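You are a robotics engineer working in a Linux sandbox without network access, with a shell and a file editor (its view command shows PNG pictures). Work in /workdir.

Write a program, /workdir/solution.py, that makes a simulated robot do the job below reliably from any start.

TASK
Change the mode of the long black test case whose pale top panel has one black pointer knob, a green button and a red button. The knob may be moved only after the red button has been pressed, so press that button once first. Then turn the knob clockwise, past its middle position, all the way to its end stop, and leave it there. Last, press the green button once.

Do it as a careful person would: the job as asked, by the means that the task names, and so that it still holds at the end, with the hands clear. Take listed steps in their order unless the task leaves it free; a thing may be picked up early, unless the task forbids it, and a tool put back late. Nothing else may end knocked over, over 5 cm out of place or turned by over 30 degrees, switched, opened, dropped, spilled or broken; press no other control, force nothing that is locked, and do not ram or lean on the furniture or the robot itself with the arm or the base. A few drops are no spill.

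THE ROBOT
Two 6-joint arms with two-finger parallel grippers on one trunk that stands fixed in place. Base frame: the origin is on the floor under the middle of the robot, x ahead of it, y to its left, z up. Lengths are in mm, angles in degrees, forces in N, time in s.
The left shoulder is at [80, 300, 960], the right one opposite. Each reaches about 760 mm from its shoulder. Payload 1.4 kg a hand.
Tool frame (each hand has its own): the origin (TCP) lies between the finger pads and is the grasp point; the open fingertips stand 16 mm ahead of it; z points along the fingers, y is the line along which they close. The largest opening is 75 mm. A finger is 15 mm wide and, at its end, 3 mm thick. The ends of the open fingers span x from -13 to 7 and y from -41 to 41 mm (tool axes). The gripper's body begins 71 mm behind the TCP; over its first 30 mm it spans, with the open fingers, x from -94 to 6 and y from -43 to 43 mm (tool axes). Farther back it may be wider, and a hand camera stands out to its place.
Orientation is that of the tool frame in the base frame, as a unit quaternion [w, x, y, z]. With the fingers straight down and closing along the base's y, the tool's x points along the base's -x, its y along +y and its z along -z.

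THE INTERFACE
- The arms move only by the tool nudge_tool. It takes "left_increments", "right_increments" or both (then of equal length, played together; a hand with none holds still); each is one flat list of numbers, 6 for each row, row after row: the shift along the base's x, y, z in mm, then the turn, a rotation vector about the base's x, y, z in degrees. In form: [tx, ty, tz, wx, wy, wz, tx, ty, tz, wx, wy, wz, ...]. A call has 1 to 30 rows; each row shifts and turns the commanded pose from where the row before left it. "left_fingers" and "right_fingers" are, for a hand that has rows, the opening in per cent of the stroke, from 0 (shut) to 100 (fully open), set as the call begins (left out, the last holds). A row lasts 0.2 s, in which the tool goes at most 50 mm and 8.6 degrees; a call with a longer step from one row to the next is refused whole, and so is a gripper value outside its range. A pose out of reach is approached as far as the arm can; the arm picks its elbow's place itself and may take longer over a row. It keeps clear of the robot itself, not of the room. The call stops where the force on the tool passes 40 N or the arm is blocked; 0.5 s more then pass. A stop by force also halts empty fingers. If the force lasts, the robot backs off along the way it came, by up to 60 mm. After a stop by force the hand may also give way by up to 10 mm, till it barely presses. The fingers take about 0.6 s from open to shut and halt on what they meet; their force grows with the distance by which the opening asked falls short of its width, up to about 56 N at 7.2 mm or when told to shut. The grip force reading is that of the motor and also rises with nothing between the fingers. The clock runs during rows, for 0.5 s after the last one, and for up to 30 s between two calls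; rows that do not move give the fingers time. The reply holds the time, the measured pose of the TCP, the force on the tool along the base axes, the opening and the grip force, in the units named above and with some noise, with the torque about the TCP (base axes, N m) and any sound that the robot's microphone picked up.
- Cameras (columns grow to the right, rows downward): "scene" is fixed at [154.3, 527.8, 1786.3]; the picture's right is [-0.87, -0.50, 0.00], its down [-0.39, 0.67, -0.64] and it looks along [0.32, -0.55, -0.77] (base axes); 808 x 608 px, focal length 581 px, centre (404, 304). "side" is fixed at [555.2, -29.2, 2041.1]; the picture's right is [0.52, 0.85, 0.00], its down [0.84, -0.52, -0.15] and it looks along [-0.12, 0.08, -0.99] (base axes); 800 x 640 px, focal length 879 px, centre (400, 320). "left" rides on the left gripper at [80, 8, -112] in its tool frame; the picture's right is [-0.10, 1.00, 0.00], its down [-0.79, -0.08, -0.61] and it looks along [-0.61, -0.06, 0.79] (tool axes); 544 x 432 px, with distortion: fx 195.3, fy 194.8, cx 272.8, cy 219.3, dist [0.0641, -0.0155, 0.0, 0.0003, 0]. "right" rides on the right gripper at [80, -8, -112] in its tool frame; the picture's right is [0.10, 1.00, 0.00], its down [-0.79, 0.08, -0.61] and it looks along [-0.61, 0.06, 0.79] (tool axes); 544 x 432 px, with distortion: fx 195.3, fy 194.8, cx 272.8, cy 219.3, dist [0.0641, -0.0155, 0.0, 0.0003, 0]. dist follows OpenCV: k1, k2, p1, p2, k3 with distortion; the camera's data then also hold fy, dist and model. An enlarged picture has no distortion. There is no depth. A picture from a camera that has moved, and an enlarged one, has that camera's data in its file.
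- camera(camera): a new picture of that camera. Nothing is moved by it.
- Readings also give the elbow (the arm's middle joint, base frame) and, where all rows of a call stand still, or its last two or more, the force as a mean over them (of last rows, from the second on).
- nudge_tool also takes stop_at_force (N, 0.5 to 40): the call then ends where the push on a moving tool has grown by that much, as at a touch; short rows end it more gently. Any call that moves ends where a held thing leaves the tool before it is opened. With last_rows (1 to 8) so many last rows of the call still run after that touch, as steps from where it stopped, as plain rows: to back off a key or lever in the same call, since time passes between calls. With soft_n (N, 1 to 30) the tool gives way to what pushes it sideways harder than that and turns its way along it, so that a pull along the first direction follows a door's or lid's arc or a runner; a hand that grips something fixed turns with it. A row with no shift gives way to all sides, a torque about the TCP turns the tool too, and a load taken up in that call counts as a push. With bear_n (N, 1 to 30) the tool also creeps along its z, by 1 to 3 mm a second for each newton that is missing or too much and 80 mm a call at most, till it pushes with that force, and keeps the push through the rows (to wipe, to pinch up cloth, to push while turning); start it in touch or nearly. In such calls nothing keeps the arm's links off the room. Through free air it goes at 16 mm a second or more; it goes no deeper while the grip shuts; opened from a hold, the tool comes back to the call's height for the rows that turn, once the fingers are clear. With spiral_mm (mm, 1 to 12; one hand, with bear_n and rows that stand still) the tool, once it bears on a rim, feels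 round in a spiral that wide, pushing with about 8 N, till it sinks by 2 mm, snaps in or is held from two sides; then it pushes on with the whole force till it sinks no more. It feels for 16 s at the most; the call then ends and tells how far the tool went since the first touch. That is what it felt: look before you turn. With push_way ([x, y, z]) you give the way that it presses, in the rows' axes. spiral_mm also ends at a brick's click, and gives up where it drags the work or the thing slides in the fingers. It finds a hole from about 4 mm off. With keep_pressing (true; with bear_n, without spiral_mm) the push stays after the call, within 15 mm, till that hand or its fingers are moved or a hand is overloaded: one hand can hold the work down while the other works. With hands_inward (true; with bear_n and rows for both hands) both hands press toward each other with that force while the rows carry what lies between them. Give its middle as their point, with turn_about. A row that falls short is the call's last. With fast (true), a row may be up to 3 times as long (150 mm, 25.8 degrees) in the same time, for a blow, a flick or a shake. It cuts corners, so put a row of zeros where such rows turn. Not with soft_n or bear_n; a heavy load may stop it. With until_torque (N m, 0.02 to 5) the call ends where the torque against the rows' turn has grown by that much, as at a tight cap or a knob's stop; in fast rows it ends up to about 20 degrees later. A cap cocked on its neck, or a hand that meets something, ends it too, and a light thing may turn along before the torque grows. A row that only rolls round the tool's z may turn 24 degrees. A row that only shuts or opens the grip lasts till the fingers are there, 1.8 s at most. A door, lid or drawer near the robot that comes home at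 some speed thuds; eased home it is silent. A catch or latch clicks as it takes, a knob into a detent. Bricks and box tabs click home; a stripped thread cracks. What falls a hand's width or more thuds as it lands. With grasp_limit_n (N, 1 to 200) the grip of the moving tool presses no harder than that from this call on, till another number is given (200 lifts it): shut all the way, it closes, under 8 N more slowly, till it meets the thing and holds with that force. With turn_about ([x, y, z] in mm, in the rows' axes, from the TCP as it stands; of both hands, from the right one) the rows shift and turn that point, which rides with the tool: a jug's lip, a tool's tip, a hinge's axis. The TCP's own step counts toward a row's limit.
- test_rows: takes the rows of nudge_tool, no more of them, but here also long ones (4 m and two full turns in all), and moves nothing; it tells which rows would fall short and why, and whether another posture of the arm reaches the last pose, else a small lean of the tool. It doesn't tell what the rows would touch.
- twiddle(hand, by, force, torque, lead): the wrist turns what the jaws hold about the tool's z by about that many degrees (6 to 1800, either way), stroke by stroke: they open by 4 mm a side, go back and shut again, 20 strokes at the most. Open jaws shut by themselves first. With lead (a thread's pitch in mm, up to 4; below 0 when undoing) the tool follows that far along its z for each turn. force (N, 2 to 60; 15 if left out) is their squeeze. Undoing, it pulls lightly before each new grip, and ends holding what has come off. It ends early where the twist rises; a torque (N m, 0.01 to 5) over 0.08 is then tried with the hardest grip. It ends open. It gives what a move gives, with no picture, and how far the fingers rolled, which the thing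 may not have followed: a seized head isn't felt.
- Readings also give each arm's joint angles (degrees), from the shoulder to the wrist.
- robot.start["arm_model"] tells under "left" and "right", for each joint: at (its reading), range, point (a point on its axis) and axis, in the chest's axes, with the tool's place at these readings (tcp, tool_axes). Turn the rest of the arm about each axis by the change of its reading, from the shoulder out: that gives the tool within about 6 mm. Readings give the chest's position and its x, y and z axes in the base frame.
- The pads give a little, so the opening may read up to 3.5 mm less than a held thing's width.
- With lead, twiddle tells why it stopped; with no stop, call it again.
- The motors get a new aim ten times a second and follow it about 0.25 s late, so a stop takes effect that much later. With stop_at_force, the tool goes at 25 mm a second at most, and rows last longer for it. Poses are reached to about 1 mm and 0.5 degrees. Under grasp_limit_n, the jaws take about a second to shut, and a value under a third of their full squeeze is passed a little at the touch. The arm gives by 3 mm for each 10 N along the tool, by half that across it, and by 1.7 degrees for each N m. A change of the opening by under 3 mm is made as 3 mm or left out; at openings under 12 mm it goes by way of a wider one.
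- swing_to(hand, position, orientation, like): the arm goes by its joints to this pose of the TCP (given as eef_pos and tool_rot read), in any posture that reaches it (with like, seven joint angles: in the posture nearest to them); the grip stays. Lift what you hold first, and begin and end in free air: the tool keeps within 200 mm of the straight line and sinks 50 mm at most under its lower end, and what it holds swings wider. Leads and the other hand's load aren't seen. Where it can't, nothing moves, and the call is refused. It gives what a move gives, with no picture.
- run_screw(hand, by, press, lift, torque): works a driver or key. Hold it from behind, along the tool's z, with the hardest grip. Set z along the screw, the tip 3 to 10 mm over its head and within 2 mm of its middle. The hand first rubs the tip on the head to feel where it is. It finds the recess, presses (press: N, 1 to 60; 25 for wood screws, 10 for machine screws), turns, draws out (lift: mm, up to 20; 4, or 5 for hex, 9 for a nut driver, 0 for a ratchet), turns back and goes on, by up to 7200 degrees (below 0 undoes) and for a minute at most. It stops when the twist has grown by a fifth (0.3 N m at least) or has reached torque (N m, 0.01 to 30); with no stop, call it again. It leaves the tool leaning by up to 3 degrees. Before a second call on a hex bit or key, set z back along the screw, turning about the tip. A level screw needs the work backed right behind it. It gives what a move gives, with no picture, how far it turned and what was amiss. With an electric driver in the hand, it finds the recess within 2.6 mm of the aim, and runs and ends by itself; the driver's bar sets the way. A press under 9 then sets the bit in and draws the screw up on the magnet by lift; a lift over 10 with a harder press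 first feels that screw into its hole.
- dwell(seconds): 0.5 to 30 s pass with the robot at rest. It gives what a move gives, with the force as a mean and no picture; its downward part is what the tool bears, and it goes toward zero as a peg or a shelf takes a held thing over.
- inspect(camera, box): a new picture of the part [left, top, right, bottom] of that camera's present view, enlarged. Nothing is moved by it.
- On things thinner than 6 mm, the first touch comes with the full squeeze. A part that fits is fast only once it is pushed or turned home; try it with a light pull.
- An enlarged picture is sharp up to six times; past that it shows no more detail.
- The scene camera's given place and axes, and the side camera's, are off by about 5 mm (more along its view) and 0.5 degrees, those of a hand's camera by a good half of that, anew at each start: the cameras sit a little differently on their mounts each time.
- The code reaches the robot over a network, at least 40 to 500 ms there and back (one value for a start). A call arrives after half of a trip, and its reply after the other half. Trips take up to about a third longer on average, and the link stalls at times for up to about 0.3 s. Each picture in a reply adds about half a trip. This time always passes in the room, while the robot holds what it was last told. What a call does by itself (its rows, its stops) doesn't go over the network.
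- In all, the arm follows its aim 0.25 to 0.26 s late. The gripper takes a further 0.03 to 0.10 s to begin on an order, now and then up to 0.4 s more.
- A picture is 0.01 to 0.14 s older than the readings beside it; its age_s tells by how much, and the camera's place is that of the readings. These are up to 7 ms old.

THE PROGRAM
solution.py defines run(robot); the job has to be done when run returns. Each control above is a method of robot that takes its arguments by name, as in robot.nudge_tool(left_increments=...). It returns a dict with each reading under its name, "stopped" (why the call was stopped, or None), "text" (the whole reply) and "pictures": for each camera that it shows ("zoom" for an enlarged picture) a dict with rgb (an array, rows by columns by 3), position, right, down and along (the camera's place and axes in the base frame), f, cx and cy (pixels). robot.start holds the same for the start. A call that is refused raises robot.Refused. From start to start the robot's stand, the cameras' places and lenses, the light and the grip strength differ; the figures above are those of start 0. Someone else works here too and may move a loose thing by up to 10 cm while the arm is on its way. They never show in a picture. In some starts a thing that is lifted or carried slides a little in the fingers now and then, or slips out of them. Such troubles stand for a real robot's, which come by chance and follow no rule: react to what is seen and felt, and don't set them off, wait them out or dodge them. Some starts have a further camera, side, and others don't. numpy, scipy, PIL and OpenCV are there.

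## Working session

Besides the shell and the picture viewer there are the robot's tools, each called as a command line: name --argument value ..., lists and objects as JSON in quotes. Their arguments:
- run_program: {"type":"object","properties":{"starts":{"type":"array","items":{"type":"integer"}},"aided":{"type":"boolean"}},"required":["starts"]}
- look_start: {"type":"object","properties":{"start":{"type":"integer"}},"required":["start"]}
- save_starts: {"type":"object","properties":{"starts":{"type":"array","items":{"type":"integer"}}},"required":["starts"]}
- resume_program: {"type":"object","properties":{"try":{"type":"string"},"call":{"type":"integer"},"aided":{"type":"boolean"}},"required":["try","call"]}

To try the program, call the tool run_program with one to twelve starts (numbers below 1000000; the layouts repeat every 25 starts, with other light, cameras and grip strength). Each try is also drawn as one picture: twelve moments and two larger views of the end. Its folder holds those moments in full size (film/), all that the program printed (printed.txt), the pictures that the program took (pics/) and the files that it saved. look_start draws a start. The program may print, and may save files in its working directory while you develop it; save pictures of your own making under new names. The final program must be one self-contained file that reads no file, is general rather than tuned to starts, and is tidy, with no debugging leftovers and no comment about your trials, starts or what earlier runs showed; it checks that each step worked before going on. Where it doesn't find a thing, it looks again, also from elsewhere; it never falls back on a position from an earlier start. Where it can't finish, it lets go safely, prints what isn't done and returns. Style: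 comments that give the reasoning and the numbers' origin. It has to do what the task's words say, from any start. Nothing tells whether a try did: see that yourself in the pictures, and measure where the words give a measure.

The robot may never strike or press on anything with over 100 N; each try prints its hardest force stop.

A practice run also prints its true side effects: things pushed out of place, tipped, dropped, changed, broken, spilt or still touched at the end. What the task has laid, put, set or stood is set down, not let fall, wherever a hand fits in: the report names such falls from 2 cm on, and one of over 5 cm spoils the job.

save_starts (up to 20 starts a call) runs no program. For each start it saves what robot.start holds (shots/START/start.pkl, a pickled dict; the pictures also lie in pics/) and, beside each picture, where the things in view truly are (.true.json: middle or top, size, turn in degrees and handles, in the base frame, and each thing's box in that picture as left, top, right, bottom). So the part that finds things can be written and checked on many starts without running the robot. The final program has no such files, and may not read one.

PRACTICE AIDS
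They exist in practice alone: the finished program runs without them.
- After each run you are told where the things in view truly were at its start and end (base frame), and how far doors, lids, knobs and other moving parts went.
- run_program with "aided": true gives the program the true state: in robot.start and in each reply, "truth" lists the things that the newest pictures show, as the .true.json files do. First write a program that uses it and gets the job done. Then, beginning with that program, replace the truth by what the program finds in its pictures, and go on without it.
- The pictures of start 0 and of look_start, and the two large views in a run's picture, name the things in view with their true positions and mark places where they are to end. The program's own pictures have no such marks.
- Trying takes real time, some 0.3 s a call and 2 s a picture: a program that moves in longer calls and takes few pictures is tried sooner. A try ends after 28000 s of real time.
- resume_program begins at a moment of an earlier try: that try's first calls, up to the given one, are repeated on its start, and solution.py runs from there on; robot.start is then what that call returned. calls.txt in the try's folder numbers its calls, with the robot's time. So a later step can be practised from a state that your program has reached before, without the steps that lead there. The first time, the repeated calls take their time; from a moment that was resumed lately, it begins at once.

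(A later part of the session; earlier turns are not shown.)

```bash
cd /workdir && cat p2.py && cat dev.py && cat lg2.sh lg.sh
```

```text
def finger_end(pic, place, axes, y):
    """The pixel of the dark fingertip expected at y in the tool frame; it points up in the picture."""
    grey = smooth(pic).mean(2)
    dark = ndimage.binary_opening(grey < 0.5 * np.percentile(grey, 70), iterations=2)
    end, pad = project(pic, place + [NOMINAL_TIP + [0, y, 0], [NOMINAL_TIP[0], y, 0]] @ axes.T)
    scale = px_per_mm(pic, place + axes @ NOMINAL_TIP)
    labels, _ = ndimage.label(dark)
    rows, columns = np.nonzero(dark)
    if not len(rows):
        return end + 1000
    k = np.argmin(np.hypot(columns - pad[0], rows - pad[1]))
    own = (labels[rows, columns] == labels[rows[k], columns[k]]) & (np.abs(columns - end[0]) < 15 * scale)
    own[k] = True
    last = own & (rows < rows[own].min() + 1.2 * scale)
    return np.array([columns[last].mean() + 0.5, rows[last].min()])


# ---------------------------------------------------------------- one hand

def in_rows(shift, turn, step):
    """A shift and a turn cut into even rows of at most step mm and 7 degrees."""
    count = int(max(np.linalg.norm(shift) / step, np.linalg.norm(turn) / 7)) + 1
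    return [np.r_[shift, turn] / count] * count


class Hand:
    def __init__(self, robot, side):
        self.robot, self.side = robot, side
        self.outward = 1 if side == 'left' else -1
        self.reading = robot.start
        self.tip_in_tool = NOMINAL_TIP
        # The camera's mount in the tool frame, to tell where in its view a thing will show.
        self.lens = dict(robot.start['pictures'][side])
        self.lens['position'] = self.lens['position'] - self.place
        for key in ('position', 'right', 'down', 'along'):
            self.lens[key] = self.axes.T @ self.lens[key]

    @property
    def place(self):
        return np.array(self.reading[self.side + '_eef_pos'], float)

    @property
    def axes(self):
        return Rotation.from_quat(np.roll(self.reading[self.side + '_tool_rot'], -1)).as_matrix()

    @property
    def tip(self):
        return self.place + self.axes @ self.tip_in_tool

    def bearing(self, point):
        """The heading of a point from the arm's first, upright axis."""
        first_axis = self.robot.start['arm_model'][self.side]['point'][0]
        return heading_of(point - self.robot.start['chest position'] - first_axis)

    def nudge(self, rows, fingers=None):
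        """Play rows (a shift, or a shift and a turn) and give the number of clicks heard."""
        order = {self.side + '_increments': [float(v) for row in rows for v in np.r_[row, STILL][:6]]}
        if fingers is not None:
            order[self.side + '_fingers'] = fingers
        self.reading = self.robot.nudge_tool(**order)
        if self.reading['stopped']:
            raise Trouble(f"the {self.side} arm was stopped: {self.reading['stopped']}")
        return sum(line.count('click') for line in self.reading['text'].splitlines()
                   if line.startswith('heard'))

    def go(self, place, axes, step=35.0):
        self.nudge(in_rows(place - self.place, turn_between(self.axes, axes), step))

    def put_tip(self, point, axes=None, step=35.0):
        axes = self.axes if axes is None else axes
        self.go(point - axes @ self.tip_in_tool, axes, step)

    def rise(self):
        """Up along the trunk, well short of the bench, to the place of rest."""
        x, y, z = self.place
        self.go([min(x, 250), y, z + 10], tool_axes(0, 5))
        self.go([250, y, 1080], tool_axes(0, 25))
        self.rest()

    def rest(self):
        """High in front of the shoulder, clear of the case and of the other hand's work."""
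        self.go([300, 260 * self.outward, 1265], tool_axes(-20 * self.outward, 58))

    def elbow_bend(self, tip, axes):
        """The elbow's angle for a pose by the arm model: 0 is straight, or out of reach."""
        start = self.robot.start
        model, chest = start['arm_model'][self.side], np.array(start['chest axes']).T
        goal = tip - axes @ self.tip_in_tool - start['chest position']

        def miss(turns):
            place, frame = np.array(model['tcp']), np.array(model['tool_axes']).T
            for axis, point, turn in reversed(list(zip(model['axis'], model['point'], turns))):
                spin = Rotation.from_rotvec(np.multiply(axis, turn), degrees=True).as_matrix()
                place, frame = point + spin @ (place - point), spin @ frame
            return np.r_[chest @ place - goal, 3 * turn_between(axes, chest @ frame)]

        fit = least_squares(miss, np.subtract(self.reading[self.side + '_joint angles'], model['at']))
        return abs(model['at'][3] + fit.x[3]) if fit.cost < 1 else 0.0

    def steepest_axes(self, farthest, heading, roll):
        """The steepest pose for a piece of work whose farthest point is given.

        With the elbow nearly straight the arm moves in jerks, and from a lean of 58 degrees on the
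        gripper's body comes within 2 cm of the panel.
        """
        for lean in (48, 50, 52, 54, 56):
            axes = tool_axes(heading, lean, roll)
            if self.elbow_bend(farthest, axes) > (42 if lean < 56 else 20):
                return axes
        raise Trouble(f'the panel is out of reach of the {self.side} arm')

    def look(self, point, half_width):
        """An enlarged picture round a point, with a mask of where the shut fingers are in it."""
        in_tool = self.axes.T @ (point - self.place)
        depth = (in_tool - self.lens['position']) @ self.lens['along']
        size = np.array(self.lens['rgb'].shape[1::-1])
        # Enlarging more than six times adds nothing.
        half = size / 2 * np.clip(2 * half_width * self.lens['f'] / depth / size[0], 1 / 6, 1)
        middle = np.clip(project(self.lens, in_tool), half, size - half)
        box = [int(v) for v in np.r_[middle - half, middle + half]]
        pic = self.robot.inspect(camera=self.side, box=box)['pictures']['zoom']

        mask = np.zeros(pic['rgb'].shape[:2], np.uint8)
        taper = [(0, 1.8), (-29, 7), (-46, 14), (-61, 25)]   # from the tip back: z, half thickness
        for piece in zip(taper, taper[1:]):
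            corners = [(x, s * y, z) for z, y in piece for s in (-1, 1) for x in (-11, 0)]
            pixels = project(pic, self.tip + corners @ self.axes.T).astype(np.int32)
            cv2.fillConvexPoly(mask, cv2.convexHull(pixels), 1)
        return dict(pic, fingers=cv2.dilate(mask, disk(1.5 * px_per_mm(pic, self.tip))) > 0)

    def shut_and_find_tip(self):
        """Shut the fingers and measure where their tip is as this hand's camera sees things.

        The camera sits a little differently each time, enough to miss the knob's bar. The known
        gap between the open fingertips gives their distance, and the shut tip its direction.
        """
        def sight(half_width, ys):
            pic = self.look(self.place + self.axes @ NOMINAL_TIP, half_width)
            rays = [self.axes.T @ ray(pic, finger_end(pic, self.place, self.axes, y)) for y in ys]
            return self.axes.T @ (pic['position'] - self.place), rays

        # The tips need a pale ground; where there is none, try another piece of the room.
        for turn, lean in ((0, 58), (0, 72), (20, 72), (-20, 72)):
            if lean != 58:
                self.go(self.place, tool_axes(turn - 20 * self.outward, lean))
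                self.nudge([STILL] * 4, fingers=100)
            gap = self.reading[self.side + '_grip_width'] + 5      # each tip is 2.5 mm outside its pad
            eye, rays = sight(60, (-gap / 2, gap / 2))
            a, b = (way / np.hypot(way[0], way[2]) for way in rays)
            between = gap / np.linalg.norm(a - b) * (a + b) / 2
            self.nudge([STILL] * 4, fingers=0)
            eye, (way,) = sight(30, (0,))
            found = way * (between @ way)
            if np.linalg.norm(found - between) < 2.5 and np.linalg.norm(eye + found - NOMINAL_TIP) < 16:
                self.tip_in_tool = eye + found
                return
        raise Trouble(f'the {self.side} fingertips could not be made out')

    def survey(self):
        """Where the controls are now: by the fixed cameras, or else by this hand's from above."""
        for camera in ('side', 'scene'):
            if camera in self.robot.start['pictures']:
                controls = find_controls(self.robot.camera(camera=camera)['pictures'][camera])
                if controls:
                    return controls
        for heading in (-15, 10, -40):
            # Rolled so, the camera is at its highest and looks across in front of the robot.
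            self.go([390, 230 * self.outward, 1285], tool_axes(heading * self.outward, 58, 85 * self.outward))
            controls = find_controls(self.robot.camera(camera=self.side)['pictures'][self.side])
            if controls:
                break
        self.rest()
        if not controls:
            raise Trouble("the case's controls were not found")
        return controls

    def hover(self, point, heading, roll):
        """To a first close view, far enough off for any error in the point."""
        self.put_tip(point - 125 * level(heading) + 110 * UP, tool_axes(heading, 52, roll))

    def withdraw(self):
        """Up and back from the panel, square to the arm's line, which is always within reach."""
        back = -level(self.bearing(self.place))
        self.nudge([8 * UP + 4 * back] * 2 + [15 * UP + 25 * back] * 3)


# ---------------------------------------------------------------- the buttons

def see_button(hand, colour, guess, half_width=40):
    top = fit_button(hand.look(guess, half_width), colour, guess)
    if top is None or np.linalg.norm(top - guess) > 1.2 * half_width:
        raise Lost(f'the {colour} button is not where it was expected')
    return top


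def press(hand, colour):
    """Press a button once, till it clicks, and let it go."""
    controls = hand.survey()
    # Rolled by 85 degrees, the gripper's wide side and its camera stand sideways, off the panel.
    heading, roll = hand.bearing(controls[colour]) + 10, -85
    ahead = level(heading)
    hand.hover(controls[colour], heading, roll)
    # The binding posts are red too: it is the button only if its fellow is beside it.
    tops = {c: see_button(hand, c, controls[c], 70) for c in ('red', 'green')}
    if abs(np.linalg.norm(tops['red'] - tops['green']) - BUTTON_PITCH) > 25:
        raise Lost('the two buttons are not side by side')
    top = tops[colour]
    axes = hand.steepest_axes(top + 32 * UP, heading, roll)
    # The finger's end is 11 mm wide, and its middle is to land on the button's middle.
    offset = axes @ [5.5, 0, 0]
    hand.put_tip(top + offset - 45 * ahead + 60 * UP, axes)
    top = see_button(hand, colour, top)
    hand.put_tip(top + offset + 32 * UP, axes, 10)

    # As the elbow reverses to go down, the tip drops by up to 12 mm more than it is told. That is
    # got over with room to spare, and from there the tip only goes down.
    for height in (20, 13, 13, 13, 13):
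        # From lower than this the finger hides too much of the cap, and the last view stands.
        if (hand.tip - top)[2] > 10:
            top = see_button(hand, colour, top)
        off = hand.tip - top - offset
        if off[2] < 17 and np.hypot(*off[:2]) < 2.5:
            break
        hand.put_tip(top + offset + min(height, off[2] - 1) * UP, step=10)
    else:
        raise Lost(f'the fingertip did not settle over the {colour} button')

    # The arm is a soft spring here, 0.13 N per mm: the button clicks with the aim 20 to 30 mm below
    # it. One even push to twice that leaves no doubt and no time to flutter. It leans back a little,
    # lest the tip skid forward, and pitches the wrist down as much as the load bends it up.
    touch = np.r_[top + offset + 2 * UP - hand.tip, STILL]
    push = -np.r_[UP + 0.3 * ahead, STILL] + np.r_[STILL, 0.1 * level(heading + 90)]
    depth = 54
    clicks = hand.nudge([touch / 3] * 3 + [push * depth / 6] * 6 + [STILL] * 2)
    while not clicks and depth < 90:
        depth += 18
        clicks = hand.nudge([push * 9] * 2 + [STILL] * 2)
    hand.nudge([-push * depth / 3] * 3 + [15 * UP - 5 * ahead] * 2)
    if not clicks:
        raise Trouble(f'the {colour} button did not click')


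# ---------------------------------------------------------------- the knob

class Knob:
    """The knob as the hand's camera last saw it."""

    def __init__(self, hand):
        self.hand = hand
        self.foot = self.heading = self.first_heading = None

    @property
    def turned(self):
        """Degrees clockwise from the first mark."""
        return 0.0 if self.first_heading is None else self.first_heading - self.heading

    def find(self):
        controls = self.hand.survey()
        # The middle mark lies square to the row of controls.
        self.foot, self.middle_mark = controls['knob'], controls['row'] - 90

    def see(self, half_width=45):
        # Starts on either side, since the bar turned a little each way has much the same outline.
        around = self.middle_mark if self.heading is None else self.heading - 10
        for wider in (1, 1.5):
            pic = self.hand.look(self.foot + BAR_TOP / 2 * UP, half_width * wider)
            seen = fit_knob(pic, self.foot, [around, around - 35, around + 35])
            if seen and np.linalg.norm(seen[0] - self.foot) < 1.2 * half_width:
                break
        else:
            raise Lost('the knob is not where it was expected')
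        self.foot, self.heading = seen
        if self.first_heading is None:
            marks_done = round((self.middle_mark + KNOB_STEP - self.heading) / KNOB_STEP)
            self.first_heading = self.heading + KNOB_STEP * marks_done

    def beside(self, end, radius, gap=0.0):
        """The fingertip's place against the face of the bar that drives an end (0: the pointer,
        180: the tail) clockwise, half way up; the tip's own half thickness is 1.3 mm."""
        heading = self.heading + end
        return (self.foot + radius * level(heading)
                + (BAR_HALF_WIDTH + 1.3 + gap) * level(heading + 90) + 12 * UP)


def reach_bar(hand, knob, end, radius):
    """Bring the fingertip beside one end of the bar, with its edge on the camera's side to it."""
    bearing = hand.bearing(knob.foot)
    heading, roll = (bearing - 8, -85) if end == POINTER else (bearing + 15, 85)
    hand.hover(knob.foot, heading, roll)
    knob.see(70)
    # The elbow must not reverse as the push begins, or the tip jumps along the bar. The push on the
    # pointer stretches the arm, so the tip comes in low from behind; that on the tail bends it a
    # little, so the tip comes down from above.
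    if end == POINTER:
        way, stages, gap = 0.94 * level(knob.heading - 90) - 0.34 * UP, (75, 50, 30, 14, 0), 4
        farthest = knob.beside(end, radius) + 25 * level(bearing)
    else:
        way, stages, gap = -UP, (32, 20, 9, 0), 5.5
        farthest = knob.beside(end, radius) + stages[0] * UP
    hand.put_tip(knob.beside(end, radius, gap) - stages[0] * way, hand.steepest_axes(farthest, heading, roll))
    for distance in (*stages[1:], 0, 0, 0):
        knob.see()
        goal = knob.beside(end, radius, gap) - distance * way
        if distance == 0 and np.linalg.norm(hand.tip - goal) < 3:
            return
        hand.put_tip(goal, step=10)
    knob.see()


def push_bar(hand, knob, end, radius, goal):
    """Push an end of the bar till the knob has turned to the goal: 'there', 'stuck' or 'slipped'.

    The arm is a spring of about 0.2 N per mm sideways, and its force reading is drowned in the
    elbow's friction. So the aim is led ahead of the touch, square to the bar's face, by 8 mm more
    each time that the picture shows the knob holding: from 5 N for a light knob to 22 N at most.
    """
    radial, axes = level(hand.bearing(knob.foot)), hand.axes
    aim, trim, twist = hand.tip, np.zeros(3), np.zeros(3)
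    lead, moved = 0, 0.0
    try:
        while lead < 110:
            lead += 8 if moved < 8 else 1
            # Along its own line the arm gives less than half as much, and there its tip dips.
            way = level(knob.heading + end - 90)
            give = way + (way @ radial) * (0.3 * UP - 0.55 * radial)
            step = knob.beside(end, radius) + lead * give + trim - aim
            # The load bends the wrist too; that is made good, to keep the finger's attitude.
            turn = turn_between(hand.axes, axes)
            aim, twist = aim + step, twist + turn
            hand.nudge(in_rows(step, turn, 6) + [STILL] * 2)

            off = hand.tip - knob.foot
            if np.hypot(*off[:2]) > BAR_HALF_LENGTH + 5 or off[2] > BAR_TOP:
                return 'slipped'
            before = knob.turned
            knob.see()
            moved = knob.turned - before
            if knob.turned > goal and (end == POINTER or lead >= 24):
                return 'there'
            # The face is slippery: where the tip creeps along it, the aim is trimmed against that.
            if moved < 8:
                creep = hand.tip - knob.beside(end, radius)
                trim -= 0.6 * (creep - (creep @ way) * way)
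        return 'stuck'
    finally:
        # Take the lead off before lifting, so that the finger neither drags the bar nor springs on.
        away = 3 * level(knob.heading + end + 90)
        hand.nudge(in_rows(hand.tip + away - aim, -twist, 20) + [8 * UP - 2 * radial] * 3)


def turn_knob(hand, knob):
    """Turn the knob clockwise to its end stop: by the pointer to the middle, then by the tail.

    Past the middle the pointer's driving face is turned away from the robot, and before it the
    tail's.
    """
    # The pictures give the angle to 2 degrees; twice that short of a mark counts as on it.
    middle, stop = KNOB_STEP - 4, 2 * KNOB_STEP - 4
    radius = {POINTER: 12.0, TAIL: 12.5}   # far out for leverage, with the whole tip still on the bar
    for _ in range(8):
        knob.find()
        began = knob.turned
        end, goal = (POINTER, middle) if began < middle - 4 else (TAIL, stop)
        reach_bar(hand, knob, end, radius[end])
        outcome = push_bar(hand, knob, end, radius[end], goal)
        hand.withdraw()
        knob.see(60)
        # It is at the stop if it stood there under a push. Where the tip slid off as it got there,
        # one more stroke makes sure.
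        if knob.turned > stop and (outcome == 'there' or began > stop):
            return
        if knob.turned < goal:
            radius[end] = np.clip(radius[end] + (1.0 if outcome == 'stuck' else -1.5), 8.0, 13.5)
        hand.rest()
    raise Trouble(f'the knob stayed at {knob.turned:.0f} of its {2 * KNOB_STEP:.0f} degrees')


# ---------------------------------------------------------------- the job

def carry_out(hand, step, *args):
    """Do a step; where it loses sight of its control, back off and look for it afresh."""
    for tries_left in (2, 1, 0):
        try:
            return step(hand, *args)
        except Lost:
            if not tries_left:
                raise
        finally:
            if hand.place[0] > 350:
                hand.withdraw()
            hand.rest()


def run(robot):
    left, right = Hand(robot, 'left'), Hand(robot, 'right')
    steps = [('press the red button', right, press, 'red'),
             ('turn the knob to its end stop', left, turn_knob, Knob(left)),
             ('press the green button', right, press, 'green')]
    try:
        for hand in (right, left):
            hand.rise()
            hand.shut_and_find_tip()
        while steps:
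            carry_out(*steps[0][1:])
            steps.pop(0)
    except (Trouble, robot.Refused) as trouble:
        print(f"Stopped, as {trouble}. Not done: {', '.join(step[0] for step in steps)}.")


# ================= development logging =================
import pickle, traceback
np.set_printoptions(suppress=True, linewidth=250, precision=1)
_LOG = open('log.txt', 'a'); _S = {'n': 0, 'truth': None, 'hand': None}
def log(*a): print(*a, file=_LOG, flush=True)
def _now(key):
    for t in _S['truth'] or []:
        if key in t['name']: return t['now']
_nudge = Hand.nudge
def _n(self, rows, fingers=None):
    t0 = self.tip; d = np.sum([np.r_[r, 0, 0, 0][:6] for r in rows], 0); _S['hand'] = self
    try: return _nudge(self, rows, fingers)
    finally:
        l = self.reading; h = self.side
        log('%.1f' % l['time_s'], h[0], 'd', d[:3], 'got', self.tip - t0, 'F', l[h + '_force'], 'el', l[h + '_joint angles'][3],
            [x[:60] for x in l['text'].split('\n') if not x.startswith(('left_', 'right_', 'chest', 'time', 'truth', 'left joints', 'right joints', 'stopped in'))] or '')
Hand.nudge = _n
_look = Hand.look
def _l(self, point, half):
    insp = self.robot.inspect
    class R:
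        def __getattr__(s, k): return getattr(real, k)
        def inspect(s, **k):
            r = insp(**k); _S['truth'] = r.get('truth'); return r
    real = self.robot; self.robot = R()
    try: pic = _look(self, point, half)
    finally: self.robot = real
    _S['n'] += 1; _S['hand'] = self
    pickle.dump(dict(pic=pic, P=self.place, R=self.axes, tip=self.tip_in_tool, guess=point, truth=_S['truth']), open('%s%03d.pkl' % (self.side[0], _S['n']), 'wb'))
    return pic
Hand.look = _l
_see = Knob.see
def _s(self, *a):
    _see(self, *a); o = self.hand.tip - self.foot
    log('     K#%d turned %.1f true %s  u %.1f n %.1f z %.1f' % (_S['n'], self.turned, _now('dial'), o @ level(self.heading), o @ level(self.heading + 90), o[2]), self.foot)
Knob.see = _s
_sb = see_button
def see_button(hand, colour, guess, *a):
    top = _sb(hand, colour, guess, *a); log('     B#%d' % _S['n'], colour, top, 'moved', top - guess, 'off', hand.tip - top - hand.axes @ [5.5, 0, 0]); return top
def _wrap(owner, name, show=True):
    f = owner[name] if isinstance(owner, dict) else getattr(owner, name)
    def g(*a, **k):
        log('>>', name, *[x for x in a if isinstance(x, (str, int, float))])
        try: r = f(*a, **k)
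        except Exception as e:
            log('!!', name, repr(e)); raise
        if r is not None: log('<<', name, 'lean %.0f' % np.degrees(np.arccos(-r[2, 2])) if name == 'steepest_axes' else r)
        if name == 'shut_and_find_tip': log('<< tip', a[0].tip_in_tool)
        return r
    if isinstance(owner, dict): owner[name] = g
    else: setattr(owner, name, g)
for _k in ('press', 'reach_bar', 'push_bar', 'turn_knob'): _wrap(globals(), _k)
for _k in ('survey', 'steepest_axes', 'shut_and_find_tip'): _wrap(Hand, _k)
for d in runs/$1_start*; do echo "== $d"; cat $d/printed.txt | cut -c1-200; python - $d <<'P'
import sys,re
L=open(sys.argv[1]+'/log.txt').read().split('\n'); out=''; mode=None
for i,l in enumerate(L):
    if l.startswith('>> press'): out+='\n '+l[3:]; mode='b'
    if l.startswith('>> push_bar'): out+='\n '+l[3:]+':'; mode='k'
    if l.startswith('>> reach_bar') or l.startswith('>> turn'): mode=None
    if l.startswith('<< push_bar'): out+=' -> '+l[12:]; mode=None
    if l.startswith('<< steepest') and mode=='b': out+=' '+l[17:]
    if l.startswith('!!'): out+=' '+l
    if 'out of reach' in l: out+=' OOR'
    if 'heard' in l:
        out+=' <'+re.search(r"heard: ([^']*)",l).group(1)+'>'
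        if mode=='b': out+=' '+re.sub(r' +',' ',l[l.index('d ['):l.index(" ['")])
    if 'B#' in l and mode=='b': out+=' '+re.sub(r' +',' ',l[l.index('off')+4:]).replace('[ ','[') if abs(float(l[l.index('off')+5:].split()[0]))<20 else ''
    if 'K#' in l and mode=='k':
        m=re.search(r'turned (\S+) true (\S+) +u (\S+) n (\S+) z (\S+)',l); out+=' %.0f(%.0f,%.0f)'%(float(m[1]),abs(float(m[3])),float(m[5]))
print(out[1:])
P
done
# lg.sh run start [from] [to]
cat runs/$1_start$2/log.txt | sed -E 's/ +/ /g; s/\[ /[/g; s/array//g; s/np.float64//g' | awk '/^[0-9]+\.[0-9] |^>>|^<<|^!!/{printf "\n"} {printf "%s ",$0}' | cut -c1-215 | sed -n "${3:-1},${4:-999}p"; echo
```

```bash
cd /workdir && sh lg2.sh 013 | cut -c1-420; sh lg2.sh 014 | cut -c1-420
```

```text
== runs/013_start0
Stopped, as the knob stayed at 66 of its 100 degrees. Not done: turn the knob to its end stop, press the green button.
 press red lean 52 [1.5 -1.4 31.3] [-0. 0.7 11.3] <click> d [-13.6 -9.5 -63.3] got [ -1.6 -2.6 -13.4] F [2.6, 1.1, 7.5] el 71.0
 push_bar 0 10.0: -0(12,14) -0(11,10) -0(8,11) 0(9,11) 0(9,10) 0(8,11) 0(8,11) 1(9,11) 1(8,11) 2(9,11) -> stuck
 push_bar 0 11.5: 2(13,13) 2(12,11) 2(11,11) 2(10,10) 2(10,10) 2(10,10) 2(10,11) 2(10,11) 2(10,11) 2(10,11) -> stuck
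 push_bar 0 13.0: 2(15,12) 2(16,12) 2(16,12) 2(17,13) 2(17,14) 2(18,14) 3(18,14) 3(18,14) 4(19,15) 11(19,15) -> stuck
 push_bar 0 14.5: 10(16,15) 10(17,15) 10(18,15) 10(18,15) 10(19,15) 10(20,15) -> slipped
 push_bar 0 13.0: 10(13,15) 10(14,12) 10(12,10) 10(12,10) 10(12,10) 10(12,10) 10(12,10) 14(12,10) <click> 57(16,17) -> there
 push_bar 180 11.5: 57(12,12) 57(11,12) 57(11,12) 56(10,11) 56(10,11) 56(10,11) 57(10,11) 57(10,11) 63(10,11) 66(9,11) -> stuck !! turn_knob Trouble('the knob stayed at 66 of its 100 degrees')
== runs/013_start1
 press red lean 48 [4.3 -0.2 33.2] [2.9 3.5 9.2] <click> d [-12.1 -11.8 -61. ] got [ -1.3 -3.3 -12.9] F [2.3, 1.4, 7.7] el 73.4
 push_bar 0 10.0: -0(11,12) 0(11,12) -0(11,11) 0(11,12) 1(11,12) 1(11,12) 2(11,12) 2(10,12) 8(10,12) <click> 67(10,13) -> there
 push_bar 180 11.5: 67(12,12) 67(10,11) 67(9,11) 67(9,11) 67(10,12) 67(9,11) 67(10,12) 67(9,11) <click> 98(13,11) 98(15,11) -> there
 press green lean 54 [4.1 0.8 35.1] <click> d [-11.3 -11.4 -61.3] got [ -1.5 -1.9 -11.3] F [1.5, 1.8, 4.1] el 75.1
== runs/013_start16
 press red lean 48 [-1.3 2.2 32.5] [-1.2 2.9 10.6] <click> d [-12.1 -10.3 -59.7] got [ 0.2 -0.7 -10.1] F [3.0, 2.6, 6.7] el 73.4
 push_bar 0 10.0: 0(12,13) 1(10,12) 1(9,11) 1(9,11) 2(9,11) 3(9,11) 4(9,11) <click> 63(16,17) -> there
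 push_bar 180 11.5: 64(11,12) 64(11,12) 63(10,11) 63(10,11) 64(10,11) <click> 98(10,12) 98(12,12) -> there
 press green lean 52 [2.9 4.1 34.5] [3.6 4. 10.6] [-1.1 1.1 10.5] <click> d [-10.5 -12.4 -62.5] got [ 0.5 -2.5 -12.3] F [3.1, 3.0, 6.8] el 71.2
== runs/013_start23
 press red lean 48 [0.4 2.5 30.4] [5.6 6.2 11.4] [-2.4 2. 11.2] <click> d [-12.5 -9.2 -62. ] got [ 0.3 -0.8 -12.1] F [1.1, 0.9, 7.1] el 76.8
 push_bar 0 10.0: 0(10,12) 1(9,11) 1(9,12) 1(9,12) 1(9,12) 1(9,12) 2(9,12) 2(9,12) 2(9,12) 2(9,12) -> stuck
 push_bar 0 11.5: 2(13,14) 2(12,12) 2(10,10) 2(9,9) 2(9,9) 2(9,10) 2(9,10) 2(9,10) 3(9,10) 3(9,10) -> stuck
 push_bar 0 13.0: 3(14,14) 3(14,12) 3(13,10) 3(11,12) 2(11,12) 3(11,12) 3(11,12) 3(11,12) 4(11,12) <click> 52(24,25) -> there
 push_bar 180 11.5: 53(13,13) 53(12,12) 52(12,12) 52(12,12) 52(12,12) 52(12,12) 52(12,12) 52(12,12) 52(12,12) 52(12,12) -> stuck
 push_bar 180 13.0: 53(14,14) 53(14,13) 52(13,13) 52(12,13) 52(12,13) 52(12,12) 52(12,12) 52(12,12) 52(12,12) 54(12,12) -> stuck
 push_bar 180 14.5: 55(15,13) 55(14,13) 54(15,12) 54(14,12) 54(14,12) 54(14,12) 54(13,12) 54(13,12) 72(12,12) <click> 100(12,13) 100(11,13) -> there
 press green lean 50 [-1.7 0.9 32.7] [-1.4 2. 12.7] <click> d [-10.9 -12.5 -64.8] got [ -0.5 -3.3 -13. ] F [3.3, 2.6, 7.8] el 74.1
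== runs/013_start3
Stopped, as the knob stayed at 51 of its 100 degrees. Not done: turn the knob to its end stop, press the green button.
 press red lean 48 [1.6 1. 30.6] [-1.7 0.8 10.4] <click> d [-11.9 -9.7 -62.4] got [ 2.6 -0.8 -11. ] F [1.6, 1.2, 6.2] el 74.3
 push_bar 0 10.0: -0(11,14) 0(10,10) -0(9,10) -0(9,10) 0(8,10) 0(8,10) 0(9,10) 0(8,10) 0(9,10) 1(8,10) -> stuck
 push_bar 0 11.5: 1(13,14) 1(13,11) 1(10,12) 1(10,10) 1(10,10) 1(10,10) 2(10,10) 2(10,10) 2(10,10) 2(10,10) -> stuck
 push_bar 0 13.0: 2(15,14) 2(13,10) 2(13,10) 2(12,10) 2(12,10) 2(12,10) 2(12,10) 2(12,9) 2(12,10) 3(12,10) -> stuck
 push_bar 0 14.5: 5(17,13) 5(19,15) 4(19,15) 4(19,15) 5(20,15) 5(20,14) -> slipped
 push_bar 0 13.0: 2(13,14) 2(13,10) 2(14,10) 2(13,10) 2(12,10) 2(12,10) 2(12,11) 2(12,10) 2(12,11) 3(12,11) -> stuck
 push_bar 0 14.5: 2(16,13) 2(14,10) 2(14,10) 2(14,12) 2(14,11) 2(14,11) 2(14,11) 4(14,11) <click> 53(17,20) -> there !! turn_knob Trouble('the knob stayed at 51 of its 100 degrees')
== runs/013_start4
 press red lean 48 [1.4 1.7 31.1] [4. 2.8 9.4] [0. -0.5 13. ] <click> d [-12.7 -9.7 -65. ] got [ 0.4 -0.4 -14.4] F [2.5, 2.5, 8.0] el 78.2
 push_bar 0 10.0: 1(11,14) 3(11,14) 18(11,14) 25(10,13) <click> 59(10,13) -> there
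 push_bar 180 11.5: 59(11,11) 59(11,11) 58(10,11) 58(10,10) 71(9,11) <click> 98(10,8) !! push_bar Lost('the knob is not where it was expected') !! turn_knob Lost('the knob is not where it was expected')
 push_bar 180 11.5: 98(12,11) -> there
 press green lean 48 [1.3 0. 33.2] [0.1 -2.6 11.6] [-2.5 1.3 18.7] [-1. 1.4 14.6] <click> d [-10.6 -12.7 -66.6] got [ 2.6 1.1 -15.5] F [0.4, 0.4, 4.7] el 66.2
== runs/014_start0
 press red lean 52 [0.1 -0.6 30.2] [5.4 1.5 12.4] <click> d [-14. -8.9 -60.4] got [-3.2 -3.2 -9.7] F [1.6, 0.6, 6.7] el 70.2
 push_bar 0 12.0 46.0: -0(13,14) 0(13,11) 0(12,9) 1(11,8) 2(11,7) 3(11,11) -> slipped OOR
 push_bar 0 10.5 46.0: 24(10,13) 24(12,10) 24(12,10) 24(13,7) <click> 54(11,10) -> there
 push_bar 180 12.5 96.0: 54(11,11) 54(11,11) 54(11,11) 54(11,11) 54(10,12) 54(10,11) 54(10,11) 54(10,11) 54(10,11) 54(9,11) 54(9,11) 55(9,11) <click> -> slipped !! turn_knob Lost('the knob is not where it was expected')
 push_bar 180 12.5 96.0: 98(10,9) 99(11,13) 98(12,17) -> there
 press green lean 56 [2.2 -0.5 34.5] <click> d [-13.2 -9.6 -62.4] got [ -3.3 -1.9 -11. ] F [2.2, 1.2, 4.5] el 71.2
== runs/014_start23
 press red lean 48 [1.6 3.3 29.6] [5.3 5.8 11.4] [-2.3 1.9 13.4] [-0.8 1.7 11.3] <click> d [-12.5 -10.9 -63.3] got [ 0.1 -2.9 -13.2] F [-0.2, 0.3, 5.5] el 78.2
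 push_bar 0 12.0 46.0: 1(13,14) 1(11,11) 1(10,10) 2(10,7) 3(10,7) 3(10,9) 4(10,9) <click> -> slipped
 push_bar 180 12.5 96.0: 53(13,12) 52(13,11) 52(12,12) 52(13,12) 52(12,11) 52(12,11) 52(11,11) 60(8,10) 62(8,10) 62(8,10) 62(8,10) 63(7,9) <click> -> slipped !! turn_knob Lost('the knob is not where it was expected') OOR
 push_bar 180 12.5 96.0: 100(12,13) 99(10,11) 99(10,11) -> there OOR
 press green lean 50 [1.2 6.9 32.9] [-0.1 0.2 10.8] <click> d [-12.2 -10.7 -62.8] got [ -0.4 -2.1 -11.2] F [2.2, 2.5, 6.7] el 72.3
== runs/014_start3
 press red lean 48 [1.6 -0.2 31.8] [2.1 1.6 12. ] [-0.5 -0.2 13. ] <click> d [-13.1 -8.6 -65. ] got [ 3.5 -0.2 -12.2] F [4.0, 2.2, 7.3] el 74.5
 push_bar 0 12.0 46.0: 0(15,12) 0(12,10) 0(11,9) 1(11,7) 3(13,6) 7(12,10) <click> -> slipped
 push_bar 180 12.5 96.0: 57(12,10) 57(12,12) 57(12,14) 57(12,13) 57(11,14) 56(11,14) 56(8,13) 56(8,13) 56(6,11) 56(6,11) 56(6,11) 56(6,11) 56(6,11) <click> -> slipped !! turn_knob Lost('the knob is not where it was expected')
 push_bar 180 12.5 96.0: 98(11,10) 98(10,9) 98(11,11) -> there
 press green lean 48 [-1.2 3.5 31.5] [-2.5 -8.1 21.5] [3.8 6.2 9.4] <click> d [-12.8 -10.7 -57.1] got [ 2. -3.4 -5.7] F [3.2, 2.1, 6.4] el 67.3
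== runs/014_start4
 press red lean 48 [0.7 0.2 29.5] [3.3 2.4 15.1] <click> d [-13.6 -10.9 -62.1] got [ -1.6 -2.5 -11.9] F [0.2, 1.3, 7.0] el 76.3
 push_bar 0 12.0 46.0: 2(12,14) 9(12,14) <click> 54(10,15) -> there
 push_bar 180 12.5 96.0: 53(12,16) 52(11,14) 52(11,14) 53(11,14) <click> -> slipped
 push_bar 180 12.5 96.0: 98(13,10) 98(12,9) 98(12,9) -> there OOR
 press green lean 48 [3.2 5.8 33.9] <click> d [-12. -13.6 -60.5] got [-0.3 -2. -9.8] F [-4.0, -1.0, 1.6] el 65.1
```

View /workdir/runs/014_start3/film.png

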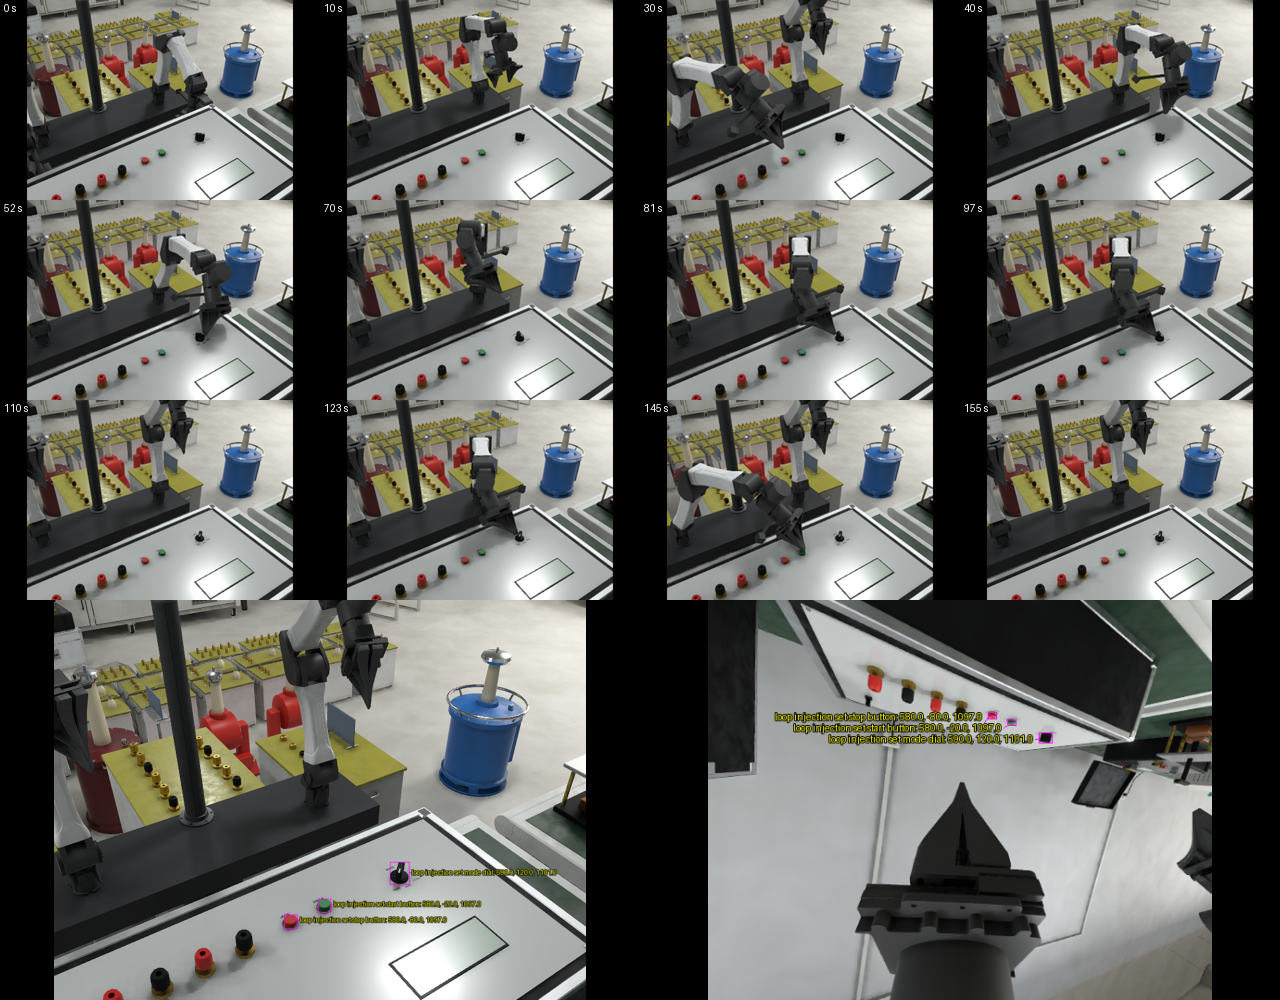

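```bash
cd /workdir && sh lg.sh 013 3 | grep -n "push_bar" | head -20; sh lg.sh 013 3 | awk '/>> push_bar 0 13.0/{c++} c==1' | head -16; sh lg.sh 013 3 | awk '/>> push_bar 0 14.5/{c++} c==2' | head -14
```

```text
41:>> push_bar 0 10.0 
53:<< push_bar stuck  K#27 turned 1.3 true 1.4 u 4.8 n 7.0 z 33.5 [595.8 116.9 1102.7] 
68:>> push_bar 0 11.5 
80:<< push_bar stuck  K#45 turned 1.9 true 2.0 u 5.8 n 8.9 z 30.0 [595.9 120.2 1103.6] 
95:>> push_bar 0 13.0 
107:<< push_bar stuck  K#63 turned 4.5 true 4.7 u 10.7 n 8.4 z 29.6 [595.3 119.6 1103.5] 
122:>> push_bar 0 14.5 
130:<< push_bar slipped  K#77 turned 1.7 true 2.1 u 14.9 n 3.5 z 42.3 [596.2 120.2 1102.4] 
145:>> push_bar 0 13.0 
157:<< push_bar stuck  K#95 turned 2.1 true 2.2 u 9.7 n 9.3 z 29.5 [595.5 119.1 1103.6] 
172:>> push_bar 0 14.5 
183:<< push_bar there  K#112 turned 51.2 true 52.0 u 12.5 n 4.1 z 48.8 [596.4 120. 1101.5] 
>> push_bar 0 13.0 
124.4 l d [3.5 -5.4 0.9] got [3.4 -0.5 1.2] F [-7.2, 2.7, -3.3] el 61.7   K#53 turned 2.0 true 2.0 u 15.4 n 7.5 z 14.5 [594.5 117.6 1103.1] 
126.2 l d [0.9 -4.7 -0.4] got [-1.1 -2. -4.3] F [-7.7, 2.2, -3.0] el 61.1   K#54 turned 2.0 true 2.0 u 13.1 n 7.1 z 10.3 [594.6 117.6 1103.1] 
127.9 l d [1.6 -3.2 2.7] got [-0. -0.3 -0.2] F [-8.5, 3.1, -4.0] el 59.4   K#55 turned 2.0 true 2.0 u 13.1 n 7.3 z 10.2 [594.8 117.1 1102.9] 
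129.7 l d [1.7 -3.6 2.6] got [-0.6 -0.9 -0.9] F [-9.0, 4.5, -3.2] el 57.6   K#56 turned 1.9 true 2.0 u 11.9 n 7.5 z 9.5 [595.2 116.9 1102.7] 
131.5 l d [2.3 -2.8 2.9] got [0.3 -0.2 -0. ] F [-9.1, 5.4, -4.0] el 55.2   K#57 turned 1.9 true 2.0 u 12.1 n 7.3 z 9.5 [595.1 116.8 1102.8] 
133.2 l d [1.9 -2.8 3.2] got [0.3 -0.3 -0. ] F [-9.3, 4.8, -4.3] el 52.3   K#58 turned 2.1 true 2.1 u 11.9 n 7.1 z 9.8 [595.4 116.7 1102.4] 
135.0 l d [2.2 -2.8 2.6] got [0.1 -0.2 -0.1] F [-10.6, 6.2, -4.1] el 49.9   K#59 turned 2.0 true 2.1 u 12.1 n 7.4 z 9.7 [595.7 116.2 1102.4] 
136.8 l d [2.2 -3.2 3. ] got [0.4 -0.3 -0.4] F [-12.5, 7.1, -5.3] el 46.5   K#60 turned 2.2 true 2.2 u 12.1 n 7.5 z 9.3 [596. 115.8 1102.5] 
138.6 l d [2.2 -3.3 3.3] got [0.2 -0.1 0.1] F [-10.9, 6.8, -3.8] el 43.9   K#61 turned 2.3 true 2.3 u 12.0 n 7.3 z 9.5 [596.1 115.9 1102.4] 
140.4 l d [2. -2.7 3. ] got [0.6 -0.1 0.1] F [-12.1, 8.1, -5.0] el 39.2   K#62 turned 2.8 true 2.7 u 12.2 n 7.6 z 9.5 [596.6 115.4 1102.4] 
142.3 l d [-25. 33.4 -4.2] got [-2.5 3.6 21.2] F [-3.3, 0.0, -2.8] el 57.3  
<< push_bar stuck  K#63 turned 4.5 true 4.7 u 10.7 n 8.4 z 29.6 [595.3 119.6 1103.5] 
144.3 l d [-79.5 23.9 61. ] got [-77.3 21.9 63.5] F [5.6, -0.7, 5.3] el 59.4  
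147.6 l d [-202.3 94.4 56.2] got [-205.1 97. 54.9] F [-0.7, 1.0, -5.1] el 60.2  
>> survey 
>> push_bar 0 14.5 
230.1 l d [3.9 -6. 0.1] got [3.3 -1.3 -0.5] F [-5.6, 1.7, -3.8] el 62.0   K#103 turned 2.3 true 2.2 u 16.5 n 7.5 z 13.2 [594.2 117.8 1103.4] 
231.8 l d [0.8 -4.5 0.8] got [-1.4 -2.3 -3.5] F [-6.9, 3.4, -3.4] el 61.5   K#104 turned 2.2 true 2.2 u 13.9 n 7.4 z 9.8 [594.5 117.5 1103.3] 
233.6 l d [2.1 -3.2 2.8] got [0.3 -0.2 -0.2] F [-8.3, 3.4, -3.5] el 59.2   K#105 turned 2.2 true 2.2 u 14.1 n 7.3 z 9.8 [594.7 117.2 1103.2] 
235.4 l d [1.8 -3.2 2.8] got [-0. -0.7 1.2] F [-9.2, 5.2, -3.4] el 56.8   K#106 turned 2.2 true 2.2 u 13.6 n 7.3 z 11.5 [595. 116.9 1102.7] 
237.1 l d [2.3 -3.1 1.5] got [0.3 -0.1 -0.8] F [-9.6, 5.0, -3.4] el 55.2   K#107 turned 2.1 true 2.2 u 13.7 n 7.3 z 10.6 [595.2 116.7 1102.8] 
238.9 l d [2.1 -2.9 2.6] got [0.1 -0. -0.1] F [-11.1, 5.5, -3.3] el 52.7   K#108 turned 2.3 true 2.3 u 13.7 n 7.5 z 10.8 [595.4 116.5 1102.5] 
240.6 l d [2. -3.1 2. ] got [0.1 -0.3 -0. ] F [-9.9, 5.9, -3.8] el 51.6   K#109 turned 2.3 true 2.3 u 13.7 n 7.5 z 10.8 [595.5 116.1 1102.5] 
242.4 l d [2. -3.1 2.3] got [0.9 -0.5 -0.3] F [-10.5, 7.2, -2.8] el 48.2   K#110 turned 4.0 true 4.1 u 13.6 n 7.4 z 10.8 [595.9 115.9 1102.3] 
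244.2 l d [2. -4.4 2. ] got [12.5 -8.5 8.7] F [-7.5, 4.8, -3.2] el 46.1 ['heard: click']  K#111 turned 53.1 true 52.9 u 16.7 n 7.2 z 20.2 [595.6 116.3 1101.6] 
246.2 l d [-8.4 24.4 11.8] got [-3.8 1.3 28.6] F [-6.2, -0.7, -3.5] el 46.0  
<< push_bar there  K#112 turned 51.2 true 52.0 u 12.5 n 4.1 z 48.8 [596.4 120. 1101.5] 
248.1 l d [-79.2 24.7 61. ] got [-77.5 22.9 52.8] F [6.5, -0.7, 5.2] el 51.4  
251.2 l d [-214.2 102.8 49.6] got [-214. 107.3 52. ] F [-0.1, -3.3, 0.5] el 58.9  
```

```bash
cd /workdir && sh lg.sh 013 23 | awk '/>> push_bar 180 13.0/{c++} c==1' | head -14;  sh lg.sh 013 23 | awk '/>> push_bar 180 14.5/{c++} c==1' | head -14; sh lg.sh 014 3 | awk '/>> reach_bar 0/{c++} c==1' | head -22
```

```text
>> push_bar 180 13.0 
196.5 l d [1.2 10.1 0.2] got [-0.5 6.2 2. ] F [3.9, -4.0, 2.8] el 63.2   K#88 turned 52.6 true 52.5 u -14.4 n -7.9 z 13.6 [540. 123.3 1100.4] 
198.3 l d [3.3 8.3 -1.8] got [0.9 0.5 -0.4] F [2.9, -3.9, 2.9] el 64.4   K#89 turned 52.7 true 52.4 u -13.6 n -7.9 z 13.2 [540.1 124. 1100.4] 
200.2 l d [1.8 6.2 -1.2] got [1.1 0.2 -0.6] F [3.0, -5.6, 2.3] el 65.9   K#90 turned 52.4 true 52.3 u -13.0 n -8.0 z 13.0 [540.5 124.4 1100. ] 
201.9 l d [1.7 6. -1.6] got [0.6 0.5 -0.5] F [1.7, -6.2, 3.7] el 67.5   K#91 turned 52.2 true 52.3 u -12.5 n -8.2 z 13.1 [540.7 125.2 1099.5] 
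203.7 l d [1.1 6.4 -1.7] got [0.5 0.2 -0.5] F [0.8, -7.0, 4.3] el 69.0   K#92 turned 52.1 true 52.3 u -12.3 n -8.4 z 12.6 [540.9 125.7 1099.5] 
205.5 l d [1. 6.2 -0.9] got [0.5 0.2 -0.6] F [0.1, -8.6, 4.3] el 70.3   K#93 turned 52.1 true 52.3 u -12.1 n -8.7 z 12.5 [541.3 126.1 1099. ] 
207.3 l d [1.2 6.1 -1.4] got [0.1 0.5 -0.4] F [-0.3, -8.2, 4.5] el 71.6   K#94 turned 51.9 true 52.4 u -12.2 n -8.9 z 12.1 [541.5 126.8 1099. ] 
209.1 l d [0.9 6.3 -0.6] got [0.3 0.2 -0.4] F [0.0, -9.7, 4.5] el 72.5   K#95 turned 52.1 true 52.4 u -12.3 n -9.1 z 12.1 [541.9 127.2 1098.7] 
210.9 l d [1.3 6.1 -0.8] got [0.5 0.5 -0.2] F [-2.0, -9.9, 3.8] el 73.0   K#96 turned 52.0 true 52.5 u -12.2 n -9.1 z 12.2 [542.4 127.9 1098.3] 
212.7 l d [1.2 6.3 -1.1] got [-0.2 0.8 -0.2] F [-1.9, -11.2, 3.7] el 74.0   K#97 turned 54.2 true 54.6 u -12.0 n -9.3 z 12.1 [542.3 128.4 1098.3] 
214.6 l d [-16.7 -59.1 33.3] got [-9.7 -0.5 32.6] F [-4.7, 4.1, -3.9] el 56.2  
<< push_bar stuck  K#98 turned 54.9 true 54.7 u -19.7 n -5.5 z 43.9 [539.9 123.1 1099.1] 
216.7 l d [-76.6 32.1 61. ] got [-72.7 29.5 54.6] F [1.9, 0.3, 0.7] el 54.9  
>> push_bar 180 14.5 
232.4 l d [2.9 12.5 -0.8] got [1.7 8.4 -0.1] F [4.5, -3.9, 2.8] el 63.6   K#105 turned 55.1 true 54.6 u -15.0 n -7.7 z 12.6 [539.9 123.4 1100.5] 
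234.2 l d [2.5 8.2 -1.2] got [1.1 0.5 -0.1] F [2.9, -6.1, 3.3] el 65.0   K#106 turned 54.7 true 54.5 u -14.2 n -7.7 z 13.0 [540.2 124.1 1100.1] 
235.9 l d [1.5 6.4 -1.4] got [0.2 0.6 -0.6] F [1.6, -6.3, 3.4] el 66.6   K#107 turned 54.5 true 54.5 u -14.6 n -7.9 z 12.5 [540.8 124.8 1099.9] 
237.7 l d [2.1 6.3 -1. ] got [0.9 0.2 -0.5] F [1.6, -7.6, 4.0] el 67.8   K#108 turned 54.4 true 54.5 u -14.2 n -8.0 z 12.2 [541.2 125.2 1099.7] 
239.4 l d [1.7 6. -0.8] got [0.1 0.4 -0.4] F [0.3, -7.7, 4.2] el 68.9   K#109 turned 54.3 true 54.5 u -14.2 n -8.1 z 12.4 [541.3 125.8 1099.2] 
241.2 l d [1.3 6.3 -1.3] got [0.8 0.4 -0.5] F [-0.8, -8.9, 3.0] el 69.4   K#110 turned 54.4 true 54.5 u -13.8 n -8.5 z 12.0 [541.8 126.5 1099.1] 
242.9 l d [1.4 6.5 -0.5] got [0.6 0.5 -0.4] F [-0.5, -8.7, 3.4] el 70.3   K#111 turned 54.5 true 54.6 u -13.2 n -8.1 z 11.8 [541.8 126.7 1098.9] 
244.7 l d [0.6 6. -0.6] got [0.2 0.2 -0.2] F [-0.8, -8.6, 3.0] el 70.8   K#112 turned 54.4 true 54.6 u -13.3 n -8.4 z 11.9 [542. 127.2 1098.7] 
246.4 l d [0.9 6.2 -0.6] got [0.1 4.8 -0.5] F [1.6, -10.7, 6.5] el 72.0   K#113 turned 72.4 true 72.4 u -11.7 n -8.1 z 11.8 [542.1 127.7 1098.3] 
248.2 l d [6.8 4.3 4.6] got [1.2 6. -0.7] F [-8.0, -5.1, -3.4] el 70.9 ['heard: click']  K#114 turned 99.8 true 100.0 u -11.9 n -8.1 z 12.9 [543.1 126.7 1096.5] 
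250.0 l d [10.3 -4.4 5.5] got [0.7 -0.2 0.4] F [-10.4, -3.8, -3.5] el 65.2   K#115 turned 100.3 true 100.0 u -11.4 n -8.0 z 12.7 [543.3 126.8 1097.1] 
252.0 l d [-32.5 -42.2 18.5] got [-9.4 2. 30.6] F [-3.1, 2.8, -3.9] el 59.5  
<< push_bar there  K#116 turned 99.5 true 100.0 u -20.7 n -8.3 z 43.1 [540.1 121.9 1097.3] 
>> reach_bar 0 12.0 
38.4 l d [163.9 -68.1 -53.7] got [163.7 -64.9 -49.8] F [-5.5, 1.6, -6.8] el 64.7   K#11 turned 0.0 true 0.0 u -26.0 n 136.6 z 93.1 [598.3 112.7 1107.9] 
>> steepest_axes -26.67212487569649 -85 
<< steepest_axes lean 54 
40.1 l d [66.6 -7.2 -56.2] got [67. -7.8 -53.1] F [-0.7, 0.1, 2.4] el 71.0   K#12 turned 0.1 true 0.0 u 11.2 n 76.5 z 41.7 [595.4 116.1 1106.2] 
41.7 l d [14.7 -11.7 -12.7] got [13.5 -12.3 -12.7] F [2.8, 0.8, 3.1] el 71.6   K#13 turned 0.2 true 0.0 u 10.0 n 57.3 z 29.5 [595.1 117.1 1105.7] 
43.0 l d [15.1 -10.7 -7.3] got [14.6 -10.3 -14. ] F [-6.2, 1.0, -3.4] el 69.7   K#14 turned 0.2 true 0.0 u 11.5 n 38.5 z 16.5 [594.5 118.1 1104.7] 
44.4 l d [11.4 -9.3 0.2] got [13.5 -8.7 3.5] F [-9.7, 2.2, -6.7] el 65.4   K#15 turned 0.0 true 0.0 u 13.9 n 22.8 z 20.7 [594.7 117.9 1104. ] 
45.8 l d [7.9 -9.4 -8.7] got [4.8 -9.4 -10.4] F [-5.9, 1.2, -3.8] el 65.1   K#16 turned -0.1 true 0.0 u 9.6 n 12.5 z 11.1 [594.5 118.5 1103.3] 
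47.0 l d [2.9 0.7 0.9] got [4.4 -0.2 3. ] F [-6.0, 1.0, -4.1] el 63.7   K#17 turned -0.2 true 0.0 u 12.0 n 8.9 z 13.9 [594.7 118.8 1103.4] 
>> push_bar 0 12.0 46.0 
48.8 l d [3.9 -5.4 0.3] got [2.7 -0.2 -2.2] F [-5.4, 2.1, -3.2] el 62.1   K#18 turned 0.0 true 0.1 u 14.6 n 6.9 z 12.1 [594.1 118. 1103. ] 
50.6 l d [0.7 -5.9 1.8] got [-1.1 -1.8 -1.4] F [-6.3, 3.8, -2.5] el 61.3   K#19 turned 0.1 true 0.1 u 12.5 n 7.2 z 10.5 [594.6 117.6 1103.3] 
52.4 l d [2.4 -4.6 3.4] got [-0.4 -1.4 -1.4] F [-2.2, 3.1, 2.0] el 61.5   K#20 turned 0.4 true 0.5 u 11.3 n 7.1 z 8.9 [594.8 117.2 1103.5] 
54.2 l d [2.7 -4.2 4.2] got [0.2 -0.6 -2.2] F [-4.0, 4.5, 0.4] el 62.0   K#21 turned 1.0 true 1.1 u 11.4 n 6.8 z 6.6 [594.5 116.8 1103.6] 
56.0 l d [2.1 -4.5 5.6] got [1.3 0.5 -0.3] F [0.3, 5.6, 4.7] el 62.7   K#22 turned 2.6 true 2.6 u 12.6 n 6.8 z 6.1 [594.7 116.4 1103.9] 
57.8 l d [1.8 -5.8 5.8] got [0.6 -0.5 3.8] F [-10.4, 6.9, -1.8] el 62.1   K#23 turned 7.0 true 6.8 u 12.5 n 7.3 z 10.1 [594.6 115.9 1103.7] 
59.5 l d [0.7 -8.6 2.6] got [11.9 -34.4 23.3] F [-4.5, 1.2, -2.3] el 61.9 ['heard: click'] 
61.2 l d [-6.8 4.7 20.1] got [-6.2 2.7 26.7] F [-7.4, 1.5, -5.3] el 34.9  
<< push_bar slipped 
62.8 l d [-78. 28.3 61. ] got [-75.1 27.2 63.1] F [1.6, -2.4, 3.4] el 39.0   K#24 turned 56.7 true 57.7 u -70.7 n 1.2 z 123.3 [599.5 114.7 1103.4] 
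66.2 l d [-212.1 123.9 26.3] got [-212.9 127.8 19. ] F [0.5, -1.4, 2.3] el 63.7  
```

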